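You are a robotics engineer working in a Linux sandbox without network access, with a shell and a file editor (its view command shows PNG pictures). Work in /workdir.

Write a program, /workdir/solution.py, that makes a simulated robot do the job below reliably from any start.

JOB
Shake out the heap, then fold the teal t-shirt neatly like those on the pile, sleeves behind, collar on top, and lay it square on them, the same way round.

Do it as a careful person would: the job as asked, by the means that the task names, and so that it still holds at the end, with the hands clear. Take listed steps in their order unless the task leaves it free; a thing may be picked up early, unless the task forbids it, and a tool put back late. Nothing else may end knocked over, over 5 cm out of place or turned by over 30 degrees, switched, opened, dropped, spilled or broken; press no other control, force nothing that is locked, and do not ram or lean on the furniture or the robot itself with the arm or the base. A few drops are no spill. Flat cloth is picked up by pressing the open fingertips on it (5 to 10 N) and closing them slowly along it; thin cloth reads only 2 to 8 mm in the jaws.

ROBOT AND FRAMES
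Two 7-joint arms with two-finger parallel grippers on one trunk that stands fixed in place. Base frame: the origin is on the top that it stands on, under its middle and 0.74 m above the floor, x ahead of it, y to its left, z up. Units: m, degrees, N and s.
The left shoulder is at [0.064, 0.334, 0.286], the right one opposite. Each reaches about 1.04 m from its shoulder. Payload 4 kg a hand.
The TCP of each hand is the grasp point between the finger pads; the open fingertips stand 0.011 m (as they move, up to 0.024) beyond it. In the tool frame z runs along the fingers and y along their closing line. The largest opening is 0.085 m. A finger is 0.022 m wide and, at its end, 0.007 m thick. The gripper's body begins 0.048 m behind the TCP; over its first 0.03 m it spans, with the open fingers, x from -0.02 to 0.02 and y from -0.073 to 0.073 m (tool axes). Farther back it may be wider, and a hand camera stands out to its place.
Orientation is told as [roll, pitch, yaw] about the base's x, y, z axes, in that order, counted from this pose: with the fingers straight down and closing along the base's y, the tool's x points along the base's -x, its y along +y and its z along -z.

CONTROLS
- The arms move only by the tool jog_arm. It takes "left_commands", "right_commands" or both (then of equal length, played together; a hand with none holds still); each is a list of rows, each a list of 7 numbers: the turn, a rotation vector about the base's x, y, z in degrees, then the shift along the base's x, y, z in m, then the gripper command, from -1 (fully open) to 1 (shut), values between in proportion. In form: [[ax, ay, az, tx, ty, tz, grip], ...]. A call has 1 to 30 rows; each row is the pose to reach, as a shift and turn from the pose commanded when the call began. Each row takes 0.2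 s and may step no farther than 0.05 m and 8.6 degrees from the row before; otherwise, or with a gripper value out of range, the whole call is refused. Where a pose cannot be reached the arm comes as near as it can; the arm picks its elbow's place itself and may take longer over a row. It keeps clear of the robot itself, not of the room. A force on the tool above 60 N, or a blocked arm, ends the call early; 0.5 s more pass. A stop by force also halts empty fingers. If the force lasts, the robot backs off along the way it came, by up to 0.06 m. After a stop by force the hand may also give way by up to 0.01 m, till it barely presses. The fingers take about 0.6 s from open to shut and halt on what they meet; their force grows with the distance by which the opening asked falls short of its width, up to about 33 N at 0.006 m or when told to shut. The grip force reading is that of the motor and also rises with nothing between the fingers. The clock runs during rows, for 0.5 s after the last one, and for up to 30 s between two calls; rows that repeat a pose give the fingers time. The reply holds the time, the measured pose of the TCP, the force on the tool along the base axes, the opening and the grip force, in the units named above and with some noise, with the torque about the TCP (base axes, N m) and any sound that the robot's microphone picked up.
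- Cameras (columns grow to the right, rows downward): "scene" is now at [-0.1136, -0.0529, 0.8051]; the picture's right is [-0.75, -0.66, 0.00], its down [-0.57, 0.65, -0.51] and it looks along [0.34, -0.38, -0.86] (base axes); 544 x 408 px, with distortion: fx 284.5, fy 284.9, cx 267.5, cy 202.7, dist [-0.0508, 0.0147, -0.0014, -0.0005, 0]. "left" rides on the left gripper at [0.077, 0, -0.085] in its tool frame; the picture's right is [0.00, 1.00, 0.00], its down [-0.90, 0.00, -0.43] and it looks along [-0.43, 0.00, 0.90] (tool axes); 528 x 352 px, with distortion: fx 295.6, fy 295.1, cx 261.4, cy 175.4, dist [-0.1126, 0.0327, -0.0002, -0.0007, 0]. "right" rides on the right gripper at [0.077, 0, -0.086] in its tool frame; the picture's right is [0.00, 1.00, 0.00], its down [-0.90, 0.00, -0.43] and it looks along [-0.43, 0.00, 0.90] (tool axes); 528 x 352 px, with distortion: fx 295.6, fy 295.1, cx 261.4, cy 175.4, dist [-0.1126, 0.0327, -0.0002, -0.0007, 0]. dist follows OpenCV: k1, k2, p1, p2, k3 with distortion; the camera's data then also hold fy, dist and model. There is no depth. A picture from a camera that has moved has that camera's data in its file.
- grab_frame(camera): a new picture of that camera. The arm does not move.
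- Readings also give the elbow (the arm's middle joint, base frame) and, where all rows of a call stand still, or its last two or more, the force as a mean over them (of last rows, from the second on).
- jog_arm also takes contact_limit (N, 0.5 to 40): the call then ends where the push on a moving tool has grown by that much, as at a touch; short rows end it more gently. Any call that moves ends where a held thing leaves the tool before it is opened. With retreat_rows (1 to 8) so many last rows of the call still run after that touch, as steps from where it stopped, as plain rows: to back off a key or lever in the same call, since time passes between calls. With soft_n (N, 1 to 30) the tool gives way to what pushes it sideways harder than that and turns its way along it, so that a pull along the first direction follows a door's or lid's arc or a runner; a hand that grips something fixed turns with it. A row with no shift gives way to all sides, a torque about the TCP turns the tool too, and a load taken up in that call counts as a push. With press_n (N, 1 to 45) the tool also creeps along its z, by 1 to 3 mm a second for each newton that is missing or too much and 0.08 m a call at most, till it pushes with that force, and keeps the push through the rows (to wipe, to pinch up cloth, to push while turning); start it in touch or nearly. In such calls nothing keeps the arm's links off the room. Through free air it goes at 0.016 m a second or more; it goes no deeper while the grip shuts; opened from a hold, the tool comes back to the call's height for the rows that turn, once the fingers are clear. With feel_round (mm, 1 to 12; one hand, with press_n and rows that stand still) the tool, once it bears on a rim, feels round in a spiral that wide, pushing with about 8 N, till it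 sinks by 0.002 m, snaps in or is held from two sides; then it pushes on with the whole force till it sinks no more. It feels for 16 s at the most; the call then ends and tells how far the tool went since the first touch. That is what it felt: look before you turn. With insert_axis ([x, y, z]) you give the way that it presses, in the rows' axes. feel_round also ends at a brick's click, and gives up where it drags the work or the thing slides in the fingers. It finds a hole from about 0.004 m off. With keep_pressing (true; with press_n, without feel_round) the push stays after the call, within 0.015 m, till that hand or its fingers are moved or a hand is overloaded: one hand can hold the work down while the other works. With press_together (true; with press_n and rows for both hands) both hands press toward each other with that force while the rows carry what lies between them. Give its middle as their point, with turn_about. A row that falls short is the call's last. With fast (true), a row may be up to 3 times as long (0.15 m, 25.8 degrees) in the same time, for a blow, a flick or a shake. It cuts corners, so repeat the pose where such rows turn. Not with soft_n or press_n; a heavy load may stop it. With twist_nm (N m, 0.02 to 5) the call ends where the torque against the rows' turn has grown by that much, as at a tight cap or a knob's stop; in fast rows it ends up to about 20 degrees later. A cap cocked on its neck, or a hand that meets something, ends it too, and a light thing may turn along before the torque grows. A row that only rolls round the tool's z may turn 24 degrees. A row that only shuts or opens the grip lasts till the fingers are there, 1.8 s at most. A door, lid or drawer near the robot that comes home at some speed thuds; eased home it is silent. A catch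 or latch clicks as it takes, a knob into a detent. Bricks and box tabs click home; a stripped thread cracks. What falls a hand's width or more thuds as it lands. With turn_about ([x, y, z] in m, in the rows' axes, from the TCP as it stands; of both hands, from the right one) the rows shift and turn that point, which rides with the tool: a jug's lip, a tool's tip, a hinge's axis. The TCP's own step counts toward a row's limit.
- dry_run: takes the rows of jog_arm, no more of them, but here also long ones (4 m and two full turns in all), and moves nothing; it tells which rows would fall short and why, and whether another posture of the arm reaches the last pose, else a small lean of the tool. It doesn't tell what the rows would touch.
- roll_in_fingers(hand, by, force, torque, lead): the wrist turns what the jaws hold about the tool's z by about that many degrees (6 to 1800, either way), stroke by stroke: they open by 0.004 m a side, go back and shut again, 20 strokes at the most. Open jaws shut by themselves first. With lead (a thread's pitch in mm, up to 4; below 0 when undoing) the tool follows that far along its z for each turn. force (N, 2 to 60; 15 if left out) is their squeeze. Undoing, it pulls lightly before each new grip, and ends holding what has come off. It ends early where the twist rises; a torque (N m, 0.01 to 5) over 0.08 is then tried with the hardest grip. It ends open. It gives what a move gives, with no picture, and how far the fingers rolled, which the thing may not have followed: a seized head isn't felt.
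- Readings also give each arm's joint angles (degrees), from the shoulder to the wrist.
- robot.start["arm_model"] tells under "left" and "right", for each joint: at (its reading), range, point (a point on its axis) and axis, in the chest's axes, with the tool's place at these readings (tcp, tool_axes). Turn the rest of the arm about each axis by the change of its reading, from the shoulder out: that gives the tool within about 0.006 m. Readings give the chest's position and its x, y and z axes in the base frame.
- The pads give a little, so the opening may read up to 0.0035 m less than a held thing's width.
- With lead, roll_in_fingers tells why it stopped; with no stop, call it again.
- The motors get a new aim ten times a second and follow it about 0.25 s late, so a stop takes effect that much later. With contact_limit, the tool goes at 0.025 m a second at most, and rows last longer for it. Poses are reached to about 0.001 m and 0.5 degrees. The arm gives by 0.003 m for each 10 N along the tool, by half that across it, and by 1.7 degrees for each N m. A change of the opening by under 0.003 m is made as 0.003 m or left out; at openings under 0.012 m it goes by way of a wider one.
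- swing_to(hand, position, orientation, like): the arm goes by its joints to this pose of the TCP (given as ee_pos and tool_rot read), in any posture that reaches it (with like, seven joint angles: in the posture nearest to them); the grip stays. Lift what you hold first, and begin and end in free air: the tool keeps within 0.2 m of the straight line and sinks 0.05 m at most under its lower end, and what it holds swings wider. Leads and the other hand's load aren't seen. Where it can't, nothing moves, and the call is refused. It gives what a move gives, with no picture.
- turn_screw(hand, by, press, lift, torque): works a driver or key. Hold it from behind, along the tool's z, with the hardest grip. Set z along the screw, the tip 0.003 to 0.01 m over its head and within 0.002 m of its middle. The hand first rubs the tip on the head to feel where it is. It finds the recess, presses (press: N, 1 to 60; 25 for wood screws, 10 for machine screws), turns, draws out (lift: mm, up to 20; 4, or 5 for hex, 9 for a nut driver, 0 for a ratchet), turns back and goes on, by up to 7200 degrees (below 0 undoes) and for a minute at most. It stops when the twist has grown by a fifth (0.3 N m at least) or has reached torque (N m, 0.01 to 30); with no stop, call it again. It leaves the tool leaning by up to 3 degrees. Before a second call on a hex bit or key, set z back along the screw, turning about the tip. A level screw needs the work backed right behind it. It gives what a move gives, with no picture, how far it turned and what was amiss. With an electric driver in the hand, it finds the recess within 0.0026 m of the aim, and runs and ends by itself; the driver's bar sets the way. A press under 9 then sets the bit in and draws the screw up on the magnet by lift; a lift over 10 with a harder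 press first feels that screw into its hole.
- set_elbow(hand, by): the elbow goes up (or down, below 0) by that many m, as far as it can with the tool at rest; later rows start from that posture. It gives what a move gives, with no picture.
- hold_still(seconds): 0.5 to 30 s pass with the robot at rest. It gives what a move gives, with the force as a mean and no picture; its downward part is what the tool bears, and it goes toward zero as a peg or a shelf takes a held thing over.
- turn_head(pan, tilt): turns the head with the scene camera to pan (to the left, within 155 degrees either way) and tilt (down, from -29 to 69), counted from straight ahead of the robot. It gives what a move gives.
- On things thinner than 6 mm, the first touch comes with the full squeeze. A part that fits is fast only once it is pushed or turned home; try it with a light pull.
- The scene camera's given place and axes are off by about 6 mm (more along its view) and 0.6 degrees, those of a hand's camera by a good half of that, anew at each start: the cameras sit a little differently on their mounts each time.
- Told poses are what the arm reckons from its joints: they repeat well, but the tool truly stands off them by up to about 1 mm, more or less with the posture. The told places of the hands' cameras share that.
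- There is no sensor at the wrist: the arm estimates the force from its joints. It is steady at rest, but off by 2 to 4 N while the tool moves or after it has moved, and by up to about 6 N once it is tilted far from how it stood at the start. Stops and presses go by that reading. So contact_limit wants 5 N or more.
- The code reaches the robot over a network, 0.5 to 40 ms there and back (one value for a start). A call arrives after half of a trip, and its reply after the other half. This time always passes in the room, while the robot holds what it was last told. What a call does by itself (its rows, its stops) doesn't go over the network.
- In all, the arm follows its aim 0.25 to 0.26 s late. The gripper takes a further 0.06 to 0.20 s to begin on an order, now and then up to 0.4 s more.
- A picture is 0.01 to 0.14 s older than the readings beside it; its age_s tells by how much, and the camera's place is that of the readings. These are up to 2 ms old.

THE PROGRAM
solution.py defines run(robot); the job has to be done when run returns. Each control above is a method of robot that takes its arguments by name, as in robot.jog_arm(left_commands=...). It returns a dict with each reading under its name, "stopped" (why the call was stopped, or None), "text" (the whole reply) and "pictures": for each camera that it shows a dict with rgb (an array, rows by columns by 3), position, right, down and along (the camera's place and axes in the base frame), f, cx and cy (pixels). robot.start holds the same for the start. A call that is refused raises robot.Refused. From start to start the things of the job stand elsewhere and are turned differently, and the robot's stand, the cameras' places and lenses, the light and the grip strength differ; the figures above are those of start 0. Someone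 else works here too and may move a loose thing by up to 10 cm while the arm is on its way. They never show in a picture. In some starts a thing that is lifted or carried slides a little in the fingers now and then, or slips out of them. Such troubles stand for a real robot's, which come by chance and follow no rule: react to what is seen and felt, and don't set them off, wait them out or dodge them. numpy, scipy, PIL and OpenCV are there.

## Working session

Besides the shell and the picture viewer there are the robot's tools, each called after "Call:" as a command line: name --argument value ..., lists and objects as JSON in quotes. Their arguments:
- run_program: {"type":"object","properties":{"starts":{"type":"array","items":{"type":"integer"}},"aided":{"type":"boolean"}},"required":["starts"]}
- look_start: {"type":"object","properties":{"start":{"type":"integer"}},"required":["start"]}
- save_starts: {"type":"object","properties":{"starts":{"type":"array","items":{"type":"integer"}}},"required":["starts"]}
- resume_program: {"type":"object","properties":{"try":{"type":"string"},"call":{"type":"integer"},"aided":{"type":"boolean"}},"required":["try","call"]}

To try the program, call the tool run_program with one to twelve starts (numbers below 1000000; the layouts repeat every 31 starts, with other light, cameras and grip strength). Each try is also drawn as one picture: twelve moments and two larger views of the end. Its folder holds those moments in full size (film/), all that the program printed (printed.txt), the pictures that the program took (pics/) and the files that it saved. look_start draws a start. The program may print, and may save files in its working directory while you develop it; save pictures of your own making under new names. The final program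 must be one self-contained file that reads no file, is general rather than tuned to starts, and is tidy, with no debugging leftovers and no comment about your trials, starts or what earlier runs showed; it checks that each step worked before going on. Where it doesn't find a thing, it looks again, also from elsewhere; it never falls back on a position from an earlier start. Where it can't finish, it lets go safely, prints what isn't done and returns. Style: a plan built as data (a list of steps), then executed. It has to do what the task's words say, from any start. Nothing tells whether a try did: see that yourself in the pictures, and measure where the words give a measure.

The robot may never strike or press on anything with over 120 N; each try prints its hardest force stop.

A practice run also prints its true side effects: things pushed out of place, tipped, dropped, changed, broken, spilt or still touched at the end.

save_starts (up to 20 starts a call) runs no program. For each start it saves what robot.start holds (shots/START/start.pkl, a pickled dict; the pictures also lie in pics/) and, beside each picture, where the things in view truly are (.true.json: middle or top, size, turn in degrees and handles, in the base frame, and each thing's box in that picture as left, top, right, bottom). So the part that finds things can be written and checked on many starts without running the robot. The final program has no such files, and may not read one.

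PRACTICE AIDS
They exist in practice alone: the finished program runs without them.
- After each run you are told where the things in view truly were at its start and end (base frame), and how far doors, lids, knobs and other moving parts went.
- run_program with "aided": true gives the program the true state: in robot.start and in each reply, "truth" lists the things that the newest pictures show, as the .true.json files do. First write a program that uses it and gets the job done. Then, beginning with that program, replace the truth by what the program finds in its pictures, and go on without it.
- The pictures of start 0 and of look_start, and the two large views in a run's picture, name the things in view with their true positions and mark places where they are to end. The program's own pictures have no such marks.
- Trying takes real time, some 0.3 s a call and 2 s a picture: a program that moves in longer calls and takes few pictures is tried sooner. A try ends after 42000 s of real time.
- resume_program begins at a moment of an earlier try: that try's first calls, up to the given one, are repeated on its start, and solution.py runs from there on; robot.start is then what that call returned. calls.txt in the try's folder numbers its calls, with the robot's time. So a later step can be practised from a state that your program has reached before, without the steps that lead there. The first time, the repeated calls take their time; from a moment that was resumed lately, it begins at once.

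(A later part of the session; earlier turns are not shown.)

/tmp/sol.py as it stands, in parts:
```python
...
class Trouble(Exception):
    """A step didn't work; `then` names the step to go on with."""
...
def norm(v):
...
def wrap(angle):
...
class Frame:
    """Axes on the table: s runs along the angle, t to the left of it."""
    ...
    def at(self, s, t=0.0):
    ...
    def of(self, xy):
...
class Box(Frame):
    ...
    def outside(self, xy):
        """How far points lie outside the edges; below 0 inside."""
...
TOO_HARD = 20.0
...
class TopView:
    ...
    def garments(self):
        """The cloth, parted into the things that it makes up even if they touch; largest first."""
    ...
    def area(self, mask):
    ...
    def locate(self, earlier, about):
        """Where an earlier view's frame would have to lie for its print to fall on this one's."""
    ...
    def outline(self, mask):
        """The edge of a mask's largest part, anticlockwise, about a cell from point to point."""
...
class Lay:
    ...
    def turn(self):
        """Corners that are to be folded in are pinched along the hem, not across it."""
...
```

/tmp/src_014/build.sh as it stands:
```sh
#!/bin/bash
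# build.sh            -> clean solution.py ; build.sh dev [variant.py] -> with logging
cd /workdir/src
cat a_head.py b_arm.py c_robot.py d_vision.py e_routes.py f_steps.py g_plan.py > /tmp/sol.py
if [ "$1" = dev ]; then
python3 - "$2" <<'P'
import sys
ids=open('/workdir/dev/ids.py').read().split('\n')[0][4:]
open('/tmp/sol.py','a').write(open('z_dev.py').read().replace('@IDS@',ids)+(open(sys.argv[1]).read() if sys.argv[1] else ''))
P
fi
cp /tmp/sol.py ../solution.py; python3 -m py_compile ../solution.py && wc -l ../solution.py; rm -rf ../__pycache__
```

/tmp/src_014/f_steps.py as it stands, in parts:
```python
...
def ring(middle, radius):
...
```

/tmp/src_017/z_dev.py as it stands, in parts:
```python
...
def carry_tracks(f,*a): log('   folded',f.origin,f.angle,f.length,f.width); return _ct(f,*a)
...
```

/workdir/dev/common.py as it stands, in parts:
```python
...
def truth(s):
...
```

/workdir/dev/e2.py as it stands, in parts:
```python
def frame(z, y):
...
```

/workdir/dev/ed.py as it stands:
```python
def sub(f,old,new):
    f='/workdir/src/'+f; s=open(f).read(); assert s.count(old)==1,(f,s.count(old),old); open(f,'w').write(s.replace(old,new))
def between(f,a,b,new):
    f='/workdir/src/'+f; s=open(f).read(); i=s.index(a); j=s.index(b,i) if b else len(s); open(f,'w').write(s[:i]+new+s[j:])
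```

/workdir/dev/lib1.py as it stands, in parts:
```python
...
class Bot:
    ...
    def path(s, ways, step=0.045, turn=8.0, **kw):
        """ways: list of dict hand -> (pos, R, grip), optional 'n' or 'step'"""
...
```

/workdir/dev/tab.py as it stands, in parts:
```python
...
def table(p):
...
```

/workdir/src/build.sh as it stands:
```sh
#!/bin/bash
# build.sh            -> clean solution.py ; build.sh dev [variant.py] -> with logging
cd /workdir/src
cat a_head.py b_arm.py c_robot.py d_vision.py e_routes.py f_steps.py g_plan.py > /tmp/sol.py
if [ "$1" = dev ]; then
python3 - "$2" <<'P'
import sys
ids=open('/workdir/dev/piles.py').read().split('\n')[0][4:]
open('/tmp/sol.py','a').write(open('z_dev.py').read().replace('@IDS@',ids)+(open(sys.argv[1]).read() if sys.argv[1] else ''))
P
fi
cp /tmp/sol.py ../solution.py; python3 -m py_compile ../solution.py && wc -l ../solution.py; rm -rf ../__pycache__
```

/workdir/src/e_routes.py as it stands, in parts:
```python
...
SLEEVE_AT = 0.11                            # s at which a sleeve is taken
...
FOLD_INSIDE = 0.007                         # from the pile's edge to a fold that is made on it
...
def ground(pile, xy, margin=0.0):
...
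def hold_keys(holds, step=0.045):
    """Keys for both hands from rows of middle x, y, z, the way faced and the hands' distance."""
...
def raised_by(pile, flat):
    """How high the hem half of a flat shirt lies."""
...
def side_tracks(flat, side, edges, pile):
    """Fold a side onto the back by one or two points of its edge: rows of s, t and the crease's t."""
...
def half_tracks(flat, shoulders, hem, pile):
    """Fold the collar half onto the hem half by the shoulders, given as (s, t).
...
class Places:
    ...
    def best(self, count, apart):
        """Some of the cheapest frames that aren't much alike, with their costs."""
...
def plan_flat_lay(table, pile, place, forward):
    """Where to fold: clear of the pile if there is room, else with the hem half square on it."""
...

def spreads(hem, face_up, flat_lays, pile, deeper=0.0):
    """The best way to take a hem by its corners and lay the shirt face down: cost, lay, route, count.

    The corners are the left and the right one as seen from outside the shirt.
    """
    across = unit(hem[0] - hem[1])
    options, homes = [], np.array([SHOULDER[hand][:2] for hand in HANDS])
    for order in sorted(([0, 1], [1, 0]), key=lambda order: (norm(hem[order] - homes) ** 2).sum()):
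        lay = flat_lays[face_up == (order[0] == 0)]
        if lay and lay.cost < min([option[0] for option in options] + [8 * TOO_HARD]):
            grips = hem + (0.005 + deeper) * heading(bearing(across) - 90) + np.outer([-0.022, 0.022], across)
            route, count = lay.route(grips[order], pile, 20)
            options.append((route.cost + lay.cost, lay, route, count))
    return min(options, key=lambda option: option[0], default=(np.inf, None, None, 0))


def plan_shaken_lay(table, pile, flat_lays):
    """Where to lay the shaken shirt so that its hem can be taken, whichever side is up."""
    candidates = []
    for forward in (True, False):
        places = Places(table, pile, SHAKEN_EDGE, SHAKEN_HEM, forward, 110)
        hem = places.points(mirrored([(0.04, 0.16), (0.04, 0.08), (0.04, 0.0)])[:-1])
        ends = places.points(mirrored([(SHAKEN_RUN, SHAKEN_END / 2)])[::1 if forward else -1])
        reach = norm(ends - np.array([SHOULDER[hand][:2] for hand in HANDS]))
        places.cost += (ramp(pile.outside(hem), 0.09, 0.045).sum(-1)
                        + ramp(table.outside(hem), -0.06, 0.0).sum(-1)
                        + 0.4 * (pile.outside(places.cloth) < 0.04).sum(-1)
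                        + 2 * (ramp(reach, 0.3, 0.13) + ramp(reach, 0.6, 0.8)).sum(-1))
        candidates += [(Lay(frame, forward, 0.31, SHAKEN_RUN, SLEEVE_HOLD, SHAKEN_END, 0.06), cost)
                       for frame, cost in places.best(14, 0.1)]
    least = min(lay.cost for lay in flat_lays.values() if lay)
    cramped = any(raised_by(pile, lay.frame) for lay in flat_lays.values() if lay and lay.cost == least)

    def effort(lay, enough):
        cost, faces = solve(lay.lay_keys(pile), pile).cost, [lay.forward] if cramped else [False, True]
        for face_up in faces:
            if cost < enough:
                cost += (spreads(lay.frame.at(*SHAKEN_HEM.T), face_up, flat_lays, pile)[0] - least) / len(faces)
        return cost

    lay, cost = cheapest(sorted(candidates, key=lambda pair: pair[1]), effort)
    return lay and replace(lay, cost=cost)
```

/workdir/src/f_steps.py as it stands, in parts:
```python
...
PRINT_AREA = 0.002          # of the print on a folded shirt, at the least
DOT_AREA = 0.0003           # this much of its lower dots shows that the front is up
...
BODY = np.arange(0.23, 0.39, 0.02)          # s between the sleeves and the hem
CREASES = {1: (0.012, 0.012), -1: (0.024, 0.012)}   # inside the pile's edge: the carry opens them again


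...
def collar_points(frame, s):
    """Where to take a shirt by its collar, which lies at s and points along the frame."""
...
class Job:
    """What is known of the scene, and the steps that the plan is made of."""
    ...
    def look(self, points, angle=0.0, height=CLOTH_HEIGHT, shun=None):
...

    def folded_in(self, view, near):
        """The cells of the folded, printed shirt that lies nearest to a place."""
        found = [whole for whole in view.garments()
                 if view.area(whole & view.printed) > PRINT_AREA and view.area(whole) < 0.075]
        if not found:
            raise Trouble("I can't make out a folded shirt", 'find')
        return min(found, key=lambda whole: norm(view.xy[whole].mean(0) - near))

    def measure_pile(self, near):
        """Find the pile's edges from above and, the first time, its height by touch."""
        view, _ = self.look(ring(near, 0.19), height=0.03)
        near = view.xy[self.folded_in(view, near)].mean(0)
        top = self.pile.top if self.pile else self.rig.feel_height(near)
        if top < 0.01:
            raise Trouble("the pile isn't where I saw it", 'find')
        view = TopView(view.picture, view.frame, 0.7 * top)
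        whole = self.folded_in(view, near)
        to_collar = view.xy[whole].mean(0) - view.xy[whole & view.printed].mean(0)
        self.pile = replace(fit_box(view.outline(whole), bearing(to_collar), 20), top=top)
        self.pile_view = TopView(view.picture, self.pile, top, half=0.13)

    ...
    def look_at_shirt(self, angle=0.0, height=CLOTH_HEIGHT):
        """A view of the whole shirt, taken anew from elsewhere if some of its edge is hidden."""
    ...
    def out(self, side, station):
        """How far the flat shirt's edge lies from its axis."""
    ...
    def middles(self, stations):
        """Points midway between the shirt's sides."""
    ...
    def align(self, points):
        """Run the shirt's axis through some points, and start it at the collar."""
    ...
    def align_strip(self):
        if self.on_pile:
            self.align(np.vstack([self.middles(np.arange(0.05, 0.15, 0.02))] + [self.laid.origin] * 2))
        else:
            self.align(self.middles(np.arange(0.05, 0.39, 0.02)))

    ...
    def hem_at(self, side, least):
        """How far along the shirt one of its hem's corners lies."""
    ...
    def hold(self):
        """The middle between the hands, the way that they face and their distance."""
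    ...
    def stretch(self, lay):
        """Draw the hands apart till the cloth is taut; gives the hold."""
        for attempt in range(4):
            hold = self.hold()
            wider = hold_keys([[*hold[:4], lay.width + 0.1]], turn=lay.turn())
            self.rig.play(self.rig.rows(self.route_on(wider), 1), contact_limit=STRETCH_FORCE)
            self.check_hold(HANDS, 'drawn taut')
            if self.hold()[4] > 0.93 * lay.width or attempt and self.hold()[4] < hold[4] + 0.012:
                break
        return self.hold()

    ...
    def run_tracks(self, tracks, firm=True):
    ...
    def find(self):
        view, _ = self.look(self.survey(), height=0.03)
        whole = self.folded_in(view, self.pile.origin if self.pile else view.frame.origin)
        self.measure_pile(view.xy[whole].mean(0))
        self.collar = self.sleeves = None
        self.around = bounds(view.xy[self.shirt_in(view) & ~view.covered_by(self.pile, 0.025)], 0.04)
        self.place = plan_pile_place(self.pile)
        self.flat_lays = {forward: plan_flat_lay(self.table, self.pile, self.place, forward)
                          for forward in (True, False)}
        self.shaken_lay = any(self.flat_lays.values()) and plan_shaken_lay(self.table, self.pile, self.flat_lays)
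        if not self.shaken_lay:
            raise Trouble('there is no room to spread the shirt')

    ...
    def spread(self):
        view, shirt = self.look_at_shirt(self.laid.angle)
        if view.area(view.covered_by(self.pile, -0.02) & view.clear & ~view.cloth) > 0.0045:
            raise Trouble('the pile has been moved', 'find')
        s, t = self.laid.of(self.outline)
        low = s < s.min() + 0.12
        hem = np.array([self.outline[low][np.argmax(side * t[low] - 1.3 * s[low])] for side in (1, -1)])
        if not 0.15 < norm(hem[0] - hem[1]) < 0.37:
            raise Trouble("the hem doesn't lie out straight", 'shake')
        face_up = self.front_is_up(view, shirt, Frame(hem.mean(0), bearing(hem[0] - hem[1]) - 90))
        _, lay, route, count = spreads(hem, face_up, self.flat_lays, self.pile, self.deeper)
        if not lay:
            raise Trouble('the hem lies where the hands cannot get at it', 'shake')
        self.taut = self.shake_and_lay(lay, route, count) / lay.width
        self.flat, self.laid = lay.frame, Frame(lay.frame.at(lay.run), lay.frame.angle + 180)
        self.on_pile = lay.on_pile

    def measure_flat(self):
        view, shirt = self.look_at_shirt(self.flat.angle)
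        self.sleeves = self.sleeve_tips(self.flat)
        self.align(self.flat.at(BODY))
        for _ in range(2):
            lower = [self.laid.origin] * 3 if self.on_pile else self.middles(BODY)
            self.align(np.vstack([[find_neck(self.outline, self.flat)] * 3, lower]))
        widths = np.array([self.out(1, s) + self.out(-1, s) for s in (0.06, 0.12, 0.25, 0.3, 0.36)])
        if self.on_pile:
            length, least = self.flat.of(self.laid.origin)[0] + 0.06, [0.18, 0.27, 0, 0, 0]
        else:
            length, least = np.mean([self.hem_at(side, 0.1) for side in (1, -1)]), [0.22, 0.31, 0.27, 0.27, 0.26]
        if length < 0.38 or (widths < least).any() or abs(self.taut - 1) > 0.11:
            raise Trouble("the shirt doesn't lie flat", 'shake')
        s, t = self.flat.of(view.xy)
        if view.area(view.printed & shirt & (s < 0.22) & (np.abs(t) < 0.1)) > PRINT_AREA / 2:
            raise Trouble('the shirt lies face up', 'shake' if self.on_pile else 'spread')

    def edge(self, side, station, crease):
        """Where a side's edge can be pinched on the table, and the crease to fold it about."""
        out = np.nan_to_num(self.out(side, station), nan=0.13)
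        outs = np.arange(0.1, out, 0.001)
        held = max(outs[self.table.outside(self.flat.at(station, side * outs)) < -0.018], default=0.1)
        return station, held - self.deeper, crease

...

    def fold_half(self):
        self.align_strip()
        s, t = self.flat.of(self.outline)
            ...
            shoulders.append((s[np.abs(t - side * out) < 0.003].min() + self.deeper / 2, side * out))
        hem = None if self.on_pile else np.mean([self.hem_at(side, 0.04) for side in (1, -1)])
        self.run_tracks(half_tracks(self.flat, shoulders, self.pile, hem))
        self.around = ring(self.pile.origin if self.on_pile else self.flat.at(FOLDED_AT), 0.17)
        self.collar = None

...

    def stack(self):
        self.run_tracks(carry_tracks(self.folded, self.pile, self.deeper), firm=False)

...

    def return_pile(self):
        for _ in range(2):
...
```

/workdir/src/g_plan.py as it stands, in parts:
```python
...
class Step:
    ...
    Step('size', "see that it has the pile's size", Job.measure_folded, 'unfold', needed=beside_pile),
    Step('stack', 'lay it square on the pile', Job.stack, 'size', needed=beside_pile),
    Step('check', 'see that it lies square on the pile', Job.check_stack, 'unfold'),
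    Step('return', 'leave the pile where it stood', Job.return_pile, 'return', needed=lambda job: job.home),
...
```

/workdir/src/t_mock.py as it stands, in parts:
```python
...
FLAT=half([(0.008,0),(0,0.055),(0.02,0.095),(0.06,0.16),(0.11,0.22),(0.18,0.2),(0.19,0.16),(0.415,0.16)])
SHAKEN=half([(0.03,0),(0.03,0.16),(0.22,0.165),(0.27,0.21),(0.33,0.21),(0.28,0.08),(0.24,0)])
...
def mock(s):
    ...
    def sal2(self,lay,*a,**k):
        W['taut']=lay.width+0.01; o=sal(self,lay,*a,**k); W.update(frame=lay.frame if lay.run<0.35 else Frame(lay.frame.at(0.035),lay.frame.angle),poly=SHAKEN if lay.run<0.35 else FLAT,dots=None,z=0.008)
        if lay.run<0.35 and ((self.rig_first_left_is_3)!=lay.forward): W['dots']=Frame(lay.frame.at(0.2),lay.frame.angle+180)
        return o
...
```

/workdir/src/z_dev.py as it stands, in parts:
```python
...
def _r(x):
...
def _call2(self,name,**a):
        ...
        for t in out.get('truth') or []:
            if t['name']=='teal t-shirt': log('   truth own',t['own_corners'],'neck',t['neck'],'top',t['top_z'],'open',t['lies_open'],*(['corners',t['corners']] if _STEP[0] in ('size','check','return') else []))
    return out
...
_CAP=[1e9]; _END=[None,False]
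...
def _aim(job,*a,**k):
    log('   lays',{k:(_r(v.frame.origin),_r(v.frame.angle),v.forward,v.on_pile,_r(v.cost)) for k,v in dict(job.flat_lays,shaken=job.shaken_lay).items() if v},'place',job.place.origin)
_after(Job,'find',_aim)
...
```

```bash
cd /workdir/src; PYTHONPATH=../dev python3 - <<'E'
from ed import *
f='f_steps.py'
sub(f,'''CREASES = {1: (0.012, 0.012), -1: (0.024, 0.012)}   # inside the pile's edge: the carry opens them again
''','''CREASES = 0.016, 0.008      # inside the pile's edge at sleeve and hem: the carry opens them again
''')
sub(f,'''    def folded_in(self, view, near):
        """The cells of the folded, printed shirt that lies nearest to a place."""
        found = [whole for whole in view.garments()
                 if view.area(whole & view.printed) > PRINT_AREA and view.area(whole) < 0.075]
        if not found:
            raise Trouble("I can't make out a folded shirt", 'find')
''','''    def folded_in(self, view, near, least_print=DOT_AREA):
        """The cells of the folded, printed shirt that lies nearest to a place."""
        found = [whole for whole in view.garments()
                 if view.area(whole & view.printed) > least_print and view.area(whole) < 0.075]
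        if not found:
            raise Trouble("I can't make out a folded shirt")
''')
sub(f,'''        near = view.xy[self.folded_in(view, near)].mean(0)
''','''        near = view.xy[self.folded_in(view, near, PRINT_AREA)].mean(0)
''')
sub(f,'''        whole = self.folded_in(view, self.pile.origin if self.pile else view.frame.origin)
''','''        whole = self.folded_in(view, self.pile.origin if self.pile else view.frame.origin, PRINT_AREA)
''')
sub(f,'''self.middles(np.arange(0.05, 0.15, 0.02))''','''self.middles(np.arange(0.04, 0.11, 0.015))''')
sub(f,'''hold_keys([[*hold[:4], lay.width + 0.1]], turn=lay.turn())''','''hold_keys([[*hold[:4], lay.width + 0.1]])''')
sub(f,'''        self.on_pile = lay.on_pile
''','''        self.on_pile = raised_by(self.pile, lay.frame) > 0
''')
between(f,'''        if self.on_pile:
            length, least''','''        s, t = self.flat.of(view.xy)''','''        least = np.array([0.22, 0.31, 0.27, 0.27, 0.26]) - raised_by(self.pile, self.flat)
        length = np.mean([self.hem_at(side, 0.1) for side in (1, -1)]) + raised_by(self.pile, self.flat)
        if length < 0.38 or (widths < least).any() or abs(self.taut - 1) > 0.11:
            raise Trouble("the shirt doesn't lie flat", 'shake')
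''')
between(f,'''        outs = np.arange(0.1, out, 0.001)''','''    def fold_half''','''        over = max(self.table.outside(self.flat.at(station, side * out)) + 0.008, 0)
        return station, out - over - self.deeper, crease

    def fold_side(self, side):
        hem, edges = self.hem_at(side, 0.1), []
        for s, seen_at, inset in zip((SLEEVE_AT, hem - 0.018), (0.18, hem - 0.038), CREASES):
            crease = self.pile.width / 2 - inset
            wide = self.out(-side, seen_at) - crease            # the other side, if it is folded
            if abs(wide) < 0.035 and not self.on_pile:
                crease -= 0.7 * wide
            edges.append(self.edge(side, s, crease))
        self.run_tracks(side_tracks(self.flat, side, edges, self.pile), firm=False)
        self.collar = collar_points(Frame(self.flat.origin, self.flat.angle + 180), 0.0)
        self.look_at_shirt(self.flat.angle)

    def trim(self):
        """Tuck in what still sticks out beyond the strip's sides."""
        def excess(side, s):
            return np.nan_to_num(self.out(side, s)) - half - ground(self.pile, self.flat.at(s)) / 2

        half = self.pile.width / 2
        for _ in range(2):
            if not self.on_pile:
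                self.align(self.middles(BODY))
            most, side, station = max((excess(side, s), side, s)
                                      for side in (1, -1) for s in np.arange(0.04, 0.42, 0.01))
            if most < 0.01:
                return
            edge = self.edge(side, station, half - 0.015)
            self.run_tracks(side_tracks(self.flat, side, [edge], self.pile), firm=False)
            self.look_at_shirt(self.flat.angle)

''')
sub(f,'''        hem = None if self.on_pile else np.mean([self.hem_at(side, 0.04) for side in (1, -1)])
        self.run_tracks(half_tracks(self.flat, shoulders, self.pile, hem))
''','''        hem = np.mean([self.hem_at(side, 0.04) for side in (1, -1)])
        self.run_tracks(half_tracks(self.flat, shoulders, hem, self.pile))
''')
between(f,'''    def stack(self):''','''    def return_pile''','''    def look_at_stack(self):
        """The frame of the shirt on the pile, how unlike the pile's print it is and how far it sticks out."""
        pile = self.pile
        self.around, self.on_pile = ring(pile.origin, 0.19), True
        self.collar = collar_points(pile, pile.length / 2 - 0.005)
        view, _ = self.look(self.around, pile.angle, pile.top + 0.018)
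        overhang = pile.outside(view.outline(self.folded_in(view, pile.origin))).max()
        return *view.locate(self.pile_view, pile), overhang

    def measure_stacked(self):
        top, _, _ = self.look_at_stack()
        aside = np.clip(self.pile.of(top.origin)[1], -0.012, 0.012)
        self.folded = replace(self.pile, origin=self.pile.at(FOLD_INSIDE, aside))

    def stack(self):
        self.run_tracks(carry_tracks(self.folded, self.pile, self.deeper), firm=False)

    def check_stack(self):
        top, misfit, overhang = self.look_at_stack()
        along, aside = self.pile.of(top.origin)
        faults = {'something sticks out': overhang / 0.024,
                  "it lies off the pile's edges": max(abs(along) / 0.027, abs(aside) / 0.033),
                  'it lies askew': abs(wrap(top.angle - self.pile.angle)) / 14,
                  "it isn't smooth": misfit / 0.3}
        worst = max(faults, key=faults.get)
        if faults[worst] > 1:
            raise Trouble(worst, 'unfold')

''')
sub('g_plan.py','''    Step('stack', 'lay it square on the pile', Job.stack, 'size', needed=beside_pile),
''','''    Step('top', 'see how it lies on the pile', Job.measure_stacked, 'unfold', needed=lambda job: job.on_pile),
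    Step('stack', 'lift it by its fold and lay it square on the pile', Job.stack, 'size'),
''')
sub('z_dev.py','v.forward,v.on_pile,','v.forward,_r(v.run),')
sub('z_dev.py',"('size','check','return')","('size','top','check','return')")
E
cat > v13.py <<'E'
_CAP[0]=520; _END[0]='unfold'
E
./build.sh dev v13.py; OMP_NUM_THREADS=1 OPENBLAS_NUM_THREADS=1 python3 t_mock.py 1 2 3 4 6 11 16 18 21 26 5 0; grep -h lays /tmp/mock/{1,2,3,4,6,11,16,18,21,26}/log.txt | cut -c15-
```

```text
1866 ../solution.py
1 t 342.8 routes 0.0 10.0 58.7 0.2 0.3 10.5 10.8 
      MOCK strain l,r,crowd ([0.0, 17.6, 0.7], 0, 1, 'spread', 'span 0.58 bend 65 twist -177 rad 0.55 body 0.050 own 0.364 low 0.202') 
      MOCK strain l,r,crowd ([0.0, 17.6, 0.7], 0, 1, 'spread', 'span 0.58 bend 65 twist -177 rad 0.55 body 0.050 own 0.364 low 0.202') 
      MOCK strain l,r,crowd ([0.0, 17.6, 0.7], 0, 5, 'spread', 'span 0.58 bend 62 twist -177 rad 0.55 body 0.050 own 0.365 low 0.185') 
      MOCK strain l,r,crowd ([0.8, 17.6, 0.8], 0, 4, 'spread', 'span 0.55 bend 46 twist -177 rad 0.55 body 0.044 own 0.390 low 0.062') 
      MOCK strain l,r,crowd ([0.0, 0.5, 183.4], 19, 22, 'spread', 'span 0.46 bend 47 twist -140 rad 0.41 body 0.056 own 0.316 low 0.240') 
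      MOCK strain l,r,crowd ([0.0, 0.5, 60.1], 0, 21, 'spread', 'span 0.42 bend 32 twist -139 rad 0.35 body 0.058 own 0.300 low 0.266')
2 t 398.3 routes 0.0 3.0 88.3 0.3 4.7 0.2 0.3 10.4 12.4 
     OUBLE the cloth lies where the hands cannot get at it -> None l w0.0850 g0 z0.270 F[0.0, 0.0, 0.0] r w0.0850 g0 z0.455 F[0.0, 0.0, 0.0]
3 t 344.8 routes 0.0 9.0 25.0 0.9 0.8 23.1 11.0 
      MOCK strain l,r,crowd ([2.6, 7.2, 0.9], 4, 5, 'spread', 'span 0.26 bend 13 twist -155 rad 0.25 body 0.018 own 0.122 low 0.062') 
      MOCK strain l,r,crowd ([2.6, 7.2, 0.9], 0, 4, 'spread', 'span 0.26 bend 13 twist -155 rad 0.25 body 0.018 own 0.122 low 0.062') 
      MOCK strain l,r,crowd ([0.7, 6.9, 0.9], 0, 21, 'spread', 'span 0.26 bend 17 twist -154 rad 0.25 body 0.025 own 0.109 low 0.082')
4 t 339.1 routes 0.0 5.0 11.5 0.8 0.8 10.6 10.8
6 t 364.6 routes 0.0 11.6 53.3 0.2 0.4 8.3 10.2 
      MOCK strain l,r,crowd ([0.0, 11.9, 3.4], 0, 1, 'spread', 'span 0.52 bend 45 twist -168 rad 0.49 body 0.053 own 0.349 low 0.200') 
      MOCK strain l,r,crowd ([0.0, 11.9, 3.4], 0, 1, 'spread', 'span 0.52 bend 45 twist -168 rad 0.49 body 0.053 own 0.349 low 0.200') 
      MOCK strain l,r,crowd ([0.0, 11.6, 6.0], 0, 5, 'spread', 'span 0.52 bend 44 twist -168 rad 0.49 body 0.052 own 0.352 low 0.183') 
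      MOCK strain l,r,crowd ([0.3, 9.4, 0.9], 0, 4, 'spread', 'span 0.52 bend 36 twist -169 rad 0.52 body 0.046 own 0.387 low 0.062') 
      MOCK strain l,r,crowd ([0.4, 8.0, 0.6], 0, 21, 'spread', 'span 0.53 bend 39 twist -167 rad 0.52 body 0.046 own 0.385 low 0.070') 
      MOCK strain l,r,crowd ([0.0, 0.0, 168.8], 4, 21, 'spread', 'span 0.57 bend 81 twist -107 rad 0.47 body 0.056 own 0.349 low 0.337')
11 t 345.8 routes 0.0 6.9 53.7 0.9 1.1 12.4 13.4 
      MOCK strain l,r,crowd ([1.2, 10.8, 0.8], 0, 1, 'spread', 'span 0.51 bend 57 twist -172 rad 0.47 body 0.054 own 0.286 low 0.202') 
      MOCK strain l,r,crowd ([1.2, 10.8, 0.8], 0, 1, 'spread', 'span 0.51 bend 57 twist -172 rad 0.47 body 0.054 own 0.286 low 0.202') 
      MOCK strain l,r,crowd ([0.7, 15.9, 1.4], 4, 5, 'spread', 'span 0.41 bend 14 twist -171 rad 0.40 body 0.050 own 0.305 low 0.060') 
      MOCK strain l,r,crowd ([0.7, 15.9, 1.4], 0, 4, 'spread', 'span 0.41 bend 14 twist -171 rad 0.40 body 0.050 own 0.305 low 0.060') 
      MOCK strain l,r,crowd ([0.0, 0.6, 141.5], 17, 20, 'spread', 'span 0.47 bend 52 twist -148 rad 0.39 body 0.058 own 0.259 low 0.269') 
      MOCK strain l,r,crowd ([0.0, 0.4, 22.9], 0, 20, 'spread', 'span 0.47 bend 55 twist -144 rad 0.38 body 0.058 own 0.257 low 0.294')
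16 t 335.2 routes 0.0 11.7 79.7 0.2 0.3 8.5 10.6 
      MOCK strain l,r,crowd ([0.7, 6.2, 0.0], 3, 5, 'shake', 'span 0.37 bend 32 twist -35 rad 0.36 body 0.010 own 0.236 low 0.097') 
      MOCK strain l,r,crowd ([0.4, 9.0, 0.0], 1, 15, 'shake', 'span 0.37 bend 31 twist -33 rad 0.36 body 0.008 own 0.237 low 0.092') 
      MOCK strain l,r,crowd ([0.1, 16.2, 12.6], 0, 1, 'spread', 'span 0.42 bend 22 twist -166 rad 0.38 body 0.056 own 0.296 low 0.191') 
      MOCK strain l,r,crowd ([0.1, 16.2, 12.6], 0, 1, 'spread', 'span 0.42 bend 22 twist -166 rad 0.38 body 0.056 own 0.296 low 0.191') 
      MOCK strain l,r,crowd ([0.1, 15.9, 12.2], 0, 5, 'spread', 'span 0.41 bend 20 twist -166 rad 0.39 body 0.055 own 0.300 low 0.175') 
      MOCK strain l,r,crowd ([0.6, 13.6, 1.0], 0, 4, 'spread', 'span 0.42 bend 10 twist -167 rad 0.41 body 0.049 own 0.342 low 0.058') 
      MOCK strain l,r,crowd ([0.3, 11.6, 0.9], 0, 20, 'spread', 'span 0.43 bend 16 twist -166 rad 0.42 body 0.050 own 0.339 low 0.067') 
      MOCK strain l,r,crowd ([0.0, 0.0, 142.4], 4, 20, 'spread', 'span 0.53 bend 73 twist -111 rad 0.42 body 0.058 own 0.308 low 0.340')
18 t 357.1 routes 0.0 12.6 53.9 0.3 0.3 9.9 10.4 
      MOCK strain l,r,crowd ([0.1, 17.4, 1.0], 0, 1, 'spread', 'span 0.43 bend 23 twist -167 rad 0.39 body 0.056 own 0.308 low 0.191') 
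      MOCK strain l,r,crowd ([0.1, 17.4, 1.0], 0, 1, 'spread', 'span 0.43 bend 23 twist -167 rad 0.39 body 0.056 own 0.308 low 0.191') 
      MOCK strain l,r,crowd ([0.1, 16.4, 2.1], 0, 5, 'spread', 'span 0.43 bend 24 twist -167 rad 0.41 body 0.055 own 0.313 low 0.179') 
      MOCK strain l,r,crowd ([0.3, 9.7, 1.0], 0, 4, 'spread', 'span 0.49 bend 32 twist -169 rad 0.49 body 0.047 own 0.362 low 0.062') 
      MOCK strain l,r,crowd ([0.4, 8.3, 0.7], 0, 21, 'spread', 'span 0.50 bend 35 twist -168 rad 0.50 body 0.047 own 0.360 low 0.070') 
      MOCK strain l,r,crowd ([0.0, 0.0, 162.1], 4, 20, 'spread', 'span 0.53 bend 73 twist -108 rad 0.41 body 0.058 own 0.311 low 0.346')
21 t 354.2 routes 0.0 10.0 14.4 0.6 1.2 10.8 10.6
26 t 319.9 routes 0.0 7.8 8.0 12.4 2.2 8.9 
      MOCK strain l,r,crowd ([46.5, 26.8, 0.0], 3, 5, 'left side', 'span 0.35 bend 41 twist 37 rad 0.35 body -0.009 own 0.202 low 0.093') 
      MOCK strain l,r,crowd ([40.2, 13.2, 0.0], 0, 5, 'left side', 'span 0.37 bend 40 twist 34 rad 0.37 body -0.006 own 0.223 low 0.051') 
     OUBLE I can't make out a folded shirt -> None l w0.0850 g0 z0.395 F[0.0, 0.0, 0.0] r w0.0220 g0 z0.270 F[0.0, 0.0, 0.0] 
     OUBLE I can't make out a folded shirt -> None l w0.0850 g0 z0.395 F[0.0, 0.0, 0.0] r w0.0350 g0 z0.270 F[0.0, 0.0, 0.0] 
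     OUBLE I can't make out a folded shirt -> None l w0.0850 g0 z0.395 F[0.0, 0.0, 0.0] r w0.0350 g0 z0.270 F[0.0, 0.0, 0.0] 
     OUBLE I can't make out a folded shirt -> None l w0.0850 g0 z0.395 F[0.0, 0.0, 0.0] r w0.0350 g0 z0.270 F[0.0, 0.0, 0.0] 
     OUBLE I can't make out a folded shirt -> None l w0.0850 g0 z0.395 F[0.0, 0.0, 0.0] r w0.0350 g0 z0.270 F[0.0, 0.0, 0.0] 
     OUBLE I can't make out a folded shirt -> None l w0.0850 g0 z0.395 F[0.0, 0.0, 0.0] r w0.0350 g0 z0.270 F[0.0, 0.0, 0.0] 
     OUBLE I can't make out a folded shirt -> None l w0.0850 g0 z0.395 F[0.0, 0.0, 0.0] r w0.0350 g0 z0.270 F[0.0, 0.0, 0.0] 
     OUBLE I can't make out a folded shirt -> None l w0.0850 g0 z0.395 F[0.0, 0.0, 0.0] r w0.0350 g0 z0.270 F[0.0, 0.0, 0.0] 
     OUBLE I can't make out a folded shirt -> None l w0.0850 g0 z0.395 F[0.0, 0.0, 0.0] r w0.0350 g0 z0.270 F[0.0, 0.0, 0.0] 
     OUBLE I can't make out a folded shirt -> None l w0.0850 g0 z0.395 F[0.0, 0.0, 0.0] r w0.0350 g0 z0.270 F[0.0, 0.0, 0.0] 
     OUBLE I can't make out a folded shirt -> None l w0.0850 g0 z0.395 F[0.0, 0.0, 0.0] r w0.0350 g0 z0.270 F[0.0, 0.0, 0.0] 
     OUBLE I can't make out a folded shirt -> None l w0.0850 g0 z0.395 F[0.0, 0.0, 0.0] r w0.0350 g0 z0.270 F[0.0, 0.0, 0.0] 
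     OUBLE I can't make out a folded shirt -> None l w0.0850 g0 z0.395 F[0.0, 0.0, 0.0] r w0.0350 g0 z0.270 F[0.0, 0.0, 0.0]
5 t 352.8 routes 0.0 8.5 6.8 0.1 0.8 11.4 16.8
0 t 384.0 routes 0.0 10.6 12.9 1.5 1.2 8.9 0.0 12.4 0.0
  lays {True: ([0.154, 0.108], -46.695, True, 0.4, 17.052), False: ([0.353, -0.278], 93.305, False, 0.4, 142.103), 'shaken': ([0.208, 0.08], -46.695, True, 0.29, 7.264)} place [0.358, -0.108]
  lays {True: ([0.169, 0.074], -47.935, True, 0.4, 19.207), False: ([0.55, -0.157], 172.065, False, 0.4, 171.095), 'shaken': ([0.218, -0.296], 42.065, True, 0.29, 7.848)} place [0.381, -0.149]
  lays {True: ([0.087, 0.128], -38.938, True, 0.4, 38.084), False: ([0.409, -0.174], 124.062, False, 0.43, 157.326), 'shaken': ([0.146, -0.23], 44.062, True, 0.29, 14.23)} place [0.319, -0.06]
  lays {True: ([0.165, 0.055], -38.077, True, 0.4, 19.34), False: ([0.534, -0.184], 161.923, False, 0.43, 173.183), 'shaken': ([0.222, 0.035], -48.077, True, 0.29, 9.164)} place [0.399, -0.129]
  lays {True: ([0.176, 0.133], -42.913, True, 0.4, 17.108), False: ([0.563, -0.073], 174.087, False, 0.4, 136.012), 'shaken': ([0.198, 0.075], -35.913, True, 0.29, 5.388)} place [0.394, -0.07]
  lays {True: ([0.117, 0.073], -45.168, True, 0.4, 20.677), False: ([0.349, -0.286], 104.832, False, 0.43, 156.288), 'shaken': ([0.137, 0.012], -35.168, True, 0.29, 10.07)} place [0.321, -0.144]
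  lays {True: ([0.159, 0.114], -46.17, True, 0.4, 20.911), False: ([0.539, -0.116], 167.83, False, 0.4, 138.923), 'shaken': ([0.161, 0.045], -32.17, True, 0.29, 6.388)} place [0.371, -0.095]
  lays {True: ([0.163, 0.103], -43.727, True, 0.4, 21.457), False: ([0.554, -0.102], 173.273, False, 0.4, 157.52), 'shaken': ([0.19, 0.05], -36.727, True, 0.29, 6.809)} place [0.384, -0.097]
  lays {True: ([0.141, 0.053], -33.976, True, 0.4, 18.582), False: ([0.49, -0.23], 126.024, False, 0.43, 159.002), 'shaken': ([0.208, 0.032], -43.976, True, 0.29, 7.922)} place [0.396, -0.119]
  lays {True: ([0.12, 0.089], -40.061, True, 0.4, 18.371), False: ([0.435, -0.219], 122.939, False, 0.43, 159.804), 'shaken': ([0.131, 0.01], -27.061, True, 0.29, 7.932)} place [0.347, -0.103]
```

```bash
cd /tmp/mock; grep -h "front up\|STEP\|route\|TROUBLE" 1/log.txt | cut -c1-170| head -14; echo; grep -h "front up\|STEP\|route\|TROUBLE" 26/log.txt | cut -c1-170 | head -24; grep -h "route" /workdir/runs/017_start63/log.txt | head -3; grep -h "front up" {2,3,4,6,11,16,18,21}/log.txt
```

```text
   0.0     0 STEP ready after call 0
  10.0     0 STEP cameras after call 2
  44.9     2 STEP find after call 17
  61.5     2    route 0.0 l at [0.359, -0.109] yaw 0 lean 0/0
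  75.9    12 STEP shake after call 31
  91.5    13    route 10.0 l at [0.185, 0.23] yaw 326 lean 24/24 r at [0.171, 0.026] yaw 86 lean 6/30
 124.2    14 STEP spread after call 46
 134.9    14    front up False
 134.9    14    route 58.7 l at [0.135, -0.04] yaw -147 lean 18/24 r at [0.333, 0.146] yaw -117 lean 0/50
 172.7    14 STEP measure after call 63
 178.5    15 STEP left side after call 66
 178.5    15    route 0.2 l at [0.394, 0.134] yaw -47 lean 0/35 r at [0.544, -0.113] yaw -47 lean 0/35
 216.7    15 STEP right side after call 82
 216.7    16    route 0.3 l at [0.114, -0.13] yaw -47 lean 0/35 r at [0.35, -0.296] yaw -47 lean 0/35

   0.0     0 STEP ready after call 0
  10.0     0 STEP cameras after call 2
  44.7     2 STEP find after call 17
  56.4     2    route 0.0 l at [0.349, -0.104] yaw 0 lean 0/0
  75.8    13 STEP shake after call 31
  91.5    13    route 7.8 l at [0.205, 0.205] yaw 27 lean 24/24 r at [0.094, 0.034] yaw 57 lean 12/30
 123.0    13 STEP spread after call 46
 133.7    14    front up False
 133.7    14    route 8.0 l at [0.226, 0.114] yaw 63 lean 6/37 r at [0.102, -0.128] yaw 63 lean 12/24
 165.9    14 STEP measure after call 62
 188.3    15 STEP left side after call 72
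 188.3    15    route 12.4 r at [0.194, -0.199] yaw 326 lean 30/30 l at [0.087, 0.071] yaw 326 lean 24/45
 231.5    15 STEP right side after call 89
 231.5    16    route 2.2 r at [0.452, 0.023] yaw 311 lean 0/24 l at [0.287, 0.188] yaw 311 lean 6/36
 258.4    16 STEP trim after call 101
 258.4    16 STEP half after call 101
 258.4    16    route 8.9 r at [0.118, 0.129] yaw 396 lean 6/12 l at [0.231, 0.202] yaw 396 lean 24/35
 280.3    16 STEP fetch after call 110
 291.0    16 TROUBLE I can't make out a folded shirt -> None l w0.0850 g0 z0.395 F[0.0, 0.0, 0.0] r w0.0220 g0 z0.270 F[0.0, 0.0, 0.0]
 292.5    16 STEP fetch after call 115
 293.3    16 TROUBLE I can't make out a folded shirt -> None l w0.0850 g0 z0.395 F[0.0, 0.0, 0.0] r w0.0350 g0 z0.270 F[0.0, 0.0, 0.0]
 294.8    16 STEP fetch after call 118
 295.5    16 TROUBLE I can't make out a folded shirt -> None l w0.0850 g0 z0.395 F[0.0, 0.0, 0.0] r w0.0350 g0 z0.270 F[0.0, 0.0, 0.0]
 297.1    16 STEP fetch after call 121
  43.5    97    route 11.2 l at [0.186, 0.227] yaw 25 lean 30/30 r at [0.168, 0.026] yaw 85 lean 0/32
  94.0   830    route 3.1 l at [0.39, 0.16] yaw 28 lean 0/8 r at [0.153, 0.036] yaw 28 lean 0/30
 133.3  1229    route 0.5 l at [0.357, 0.183] yaw -49 lean 0/35 r at [0.514, -0.072] yaw -49 lean 0/35
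 141.1    11    front up False
 196.9    13    front up True
 146.6    16    front up False
 141.7    17    front up False
 142.0    11    front up False
 143.9    13    front up False
 128.6     9    front up False
 145.2    14    front up False
 146.0    14    front up False
```

```bash
cd /workdir; python3 - <<'E'
import glob,re,json,sys,numpy as np
sys.path.insert(0,'dev')
from common import truth
for d in sorted(glob.glob('runs/02[1-4]*')):
    T=open(d+'/log.txt').read(); l=int(d.split('start')[1])%31
    oc=np.array([t for t in truth(l) if t['name']=='teal t-shirt'][0]['own_corners'])[:,:2]
    st=T.split('STEP shake')[1]; m=re.search(r'l at (\[.*?\])',st); f=re.search(r"'shaken': \(\[.*?\], \S+, (\w+)",T); u=re.search('front up (\w+)',T)
    if m and u: print(d[5:],l,'left is 3:',np.linalg.norm(json.loads(m[1])-oc[3])<0.06,'fwd',f[1],'up',u[1],end=' | ')
E
python3 dev/mont.py 3 1 /tmp/mock/1/v*spread.png /tmp/mock/26/v*spread.png /tmp/mock/1/v*measure.png
```

```text
021_start156 1 left is 3: True fwd False up False | 021_start157 2 left is 3: True fwd False up False | 021_start159 4 left is 3: True fwd False up False | 021_start160 5 left is 3: True fwd True up True | 021_start161 6 left is 3: True fwd False up False | 021_start162 7 left is 3: True fwd True up True | 021_start163 8 left is 3: True fwd True up True | 021_start164 9 left is 3: True fwd True up True | 021_start165 10 left is 3: True fwd True up True | 021_start167 12 left is 3: True fwd True up True | 021_start173 18 left is 3: True fwd False up False | 021_start176 21 left is 3: True fwd False up False | 022_start186 0 left is 3: False fwd True up False | 022_start191 5 left is 3: True fwd True up True | 022_start196 10 left is 3: True fwd True up True | 022_start197 11 left is 3: True fwd False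 up False | 022_start199 13 left is 3: True fwd True up True | 022_start200 14 left is 3: True fwd True up True | 022_start203 17 left is 3: True fwd True up True | 022_start206 20 left is 3: True fwd True up True | 022_start209 23 left is 3: True fwd True up True | 022_start210 24 left is 3: True fwd True up True | 022_start214 28 left is 3: False fwd True up False | 022_start216 30 left is 3: False fwd True up False | 023_start222 5 left is 3: True fwd True up True | 023_start224 7 left is 3: True fwd True up True | 023_start225 8 left is 3: True fwd True up True | 023_start226 9 left is 3: True fwd True up True | 023_start229 12 left is 3: True fwd True up True | 023_start230 13 left is 3: True fwd True up True | 023_start231 14 left is 3: True fwd True up True | 023_start232 15 left is 3: False fwd True up False | 023_start234 17 left is 3: True fwd True up True | 023_start240 23 left is 3: True fwd True up True | 023_start242 25 left is 3: True fwd True up True | 023_start244 27 left is 3: True fwd True up True | 024_start251 3 left is 3: True fwd False up False | 024_start253 5 left is 3: True fwd True up True | 024_start256 8 left is 3: True fwd True up True | 024_start258 10 left is 3: True fwd True up True | 024_start261 13 left is 3: True fwd True up True | 024_start262 14 left is 3: True fwd True up True | 024_start264 16 left is 3: True fwd True up True | 024_start267 19 left is 3: False fwd True up False | 024_start268 20 left is 3: True fwd True up True | 024_start270 22 left is 3: True fwd True up True | 024_start274 26 left is 3: True fwd False up False | 024_start277 29 left is 3: False fwd True up False | <stdin>:7: SyntaxWarning: invalid escape sequence '\w'
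```

View /workdir/pics/v.png

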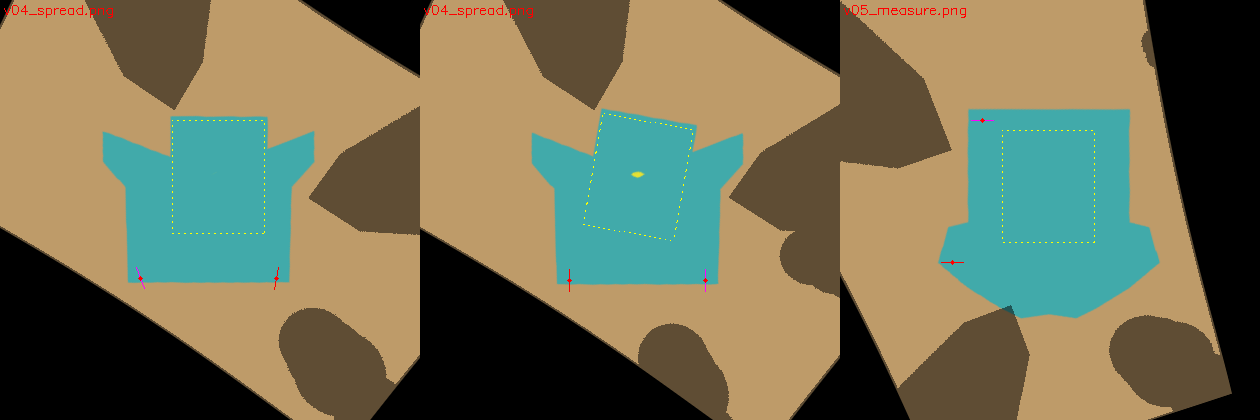

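```bash
cd /workdir/src; PYTHONPATH=../dev python3 - <<'E'
from ed import *
sub('t_mock.py','((self.rig_first_left_is_3)!=lay.forward)','((self.rig_first_left_is_3)==lay.forward)')
sub('t_mock.py','poly=SHAKEN if lay.run<0.35 else FLAT,','poly=SHAKEN if lay.run<0.35 else FLAT if lay.run>0.42 else np.where(FLAT[:,:1]>0.185,FLAT*[0.93,0.92],FLAT),')
sub('f_steps.py','''        self.flat_lays = {forward: plan_flat_lay(self.table, self.pile, self.place, forward)
                          for forward in (True, False)}
        self.shaken_lay = any(self.flat_lays.values()) and plan_shaken_lay(self.table, self.pile, self.flat_lays)
''','''        self.flat_lays = plan_flat_lays(self.table, self.pile, self.place)
        self.shaken_lay = self.flat_lays and plan_shaken_lay(self.table, self.pile, self.flat_lays)
''')
f='e_routes.py'
sub(f,'''def spreads(''','''def plan_flat_lays(table, pile, place):
    """The best flat lay going forward and going back, unless one is far worse than the other."""
    lays = [lay for forward in (True, False) if (lay := plan_flat_lay(table, pile, place, forward))]
    return {lay.forward: lay for lay in lays if all(lay.cost < other.cost + 4 * TOO_HARD for other in lays)}


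def spreads(''')
sub(f,'''        lay = flat_lays[face_up == (order[0] == 0)]
        if lay and lay.cost < min([option[0] for option in options] + [8 * TOO_HARD]):
''','''        lay = flat_lays.get(face_up == (order[0] == 0))
        if lay and all(lay.cost < option[0] for option in options):
''')
sub(f,'''    least = min(lay.cost for lay in flat_lays.values() if lay)
    cramped = any(raised_by(pile, lay.frame) for lay in flat_lays.values() if lay and lay.cost == least)
''','''    best = min(flat_lays.values(), key=lambda lay: lay.cost)
    least, cramped = best.cost, raised_by(pile, best.frame)
''')
E
./build.sh dev v13.py; OMP_NUM_THREADS=1 OPENBLAS_NUM_THREADS=1 python3 t_mock.py 1 2 3 4 6 11 16 18 21 26 14 29
```

```text
1871 ../solution.py
1 t 312.1 routes 0.0 10.0 3.2 0.3 0.3 10.5 10.8
2 t 320.6 routes 0.0 3.0 4.7 0.2 0.5 10.4 12.4
3 t 341.6 routes 0.0 9.0 8.3 1.2 0.8 22.3 11.0
4 t 322.8 routes 0.0 5.0 3.6 0.8 1.0 10.6 10.8
6 t 335.4 routes 0.0 11.6 2.6 0.2 0.3 8.3 10.2
11 t 329.2 routes 0.0 6.9 5.1 1.0 1.4 12.3 13.4
16 t 307.1 routes 0.0 11.7 3.4 0.2 0.3 8.5 10.6 
      MOCK strain l,r,crowd ([0.7, 6.2, 0.0], 3, 5, 'shake', 'span 0.37 bend 32 twist -35 rad 0.36 body 0.010 own 0.236 low 0.097') 
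      MOCK strain l,r,crowd ([0.4, 9.0, 0.0], 1, 15, 'shake', 'span 0.37 bend 31 twist -33 rad 0.36 body 0.008 own 0.237 low 0.092')
18 t 337.5 routes 0.0 12.6 3.3 0.3 0.3 10.0 10.4
21 t 343.3 routes 0.0 10.0 3.4 0.6 1.5 10.8 10.6
26 t 338.2 routes 0.0 7.8 4.4 0.3 0.4 12.8 11.6
14 t 351.0 routes 0.0 8.2 3.6 3.2 3.9 3.8 10.4
29 t 381.3 routes 0.3 4.2 8.1 1.0 1.1 9.1 0.8 14.7 0.0
```

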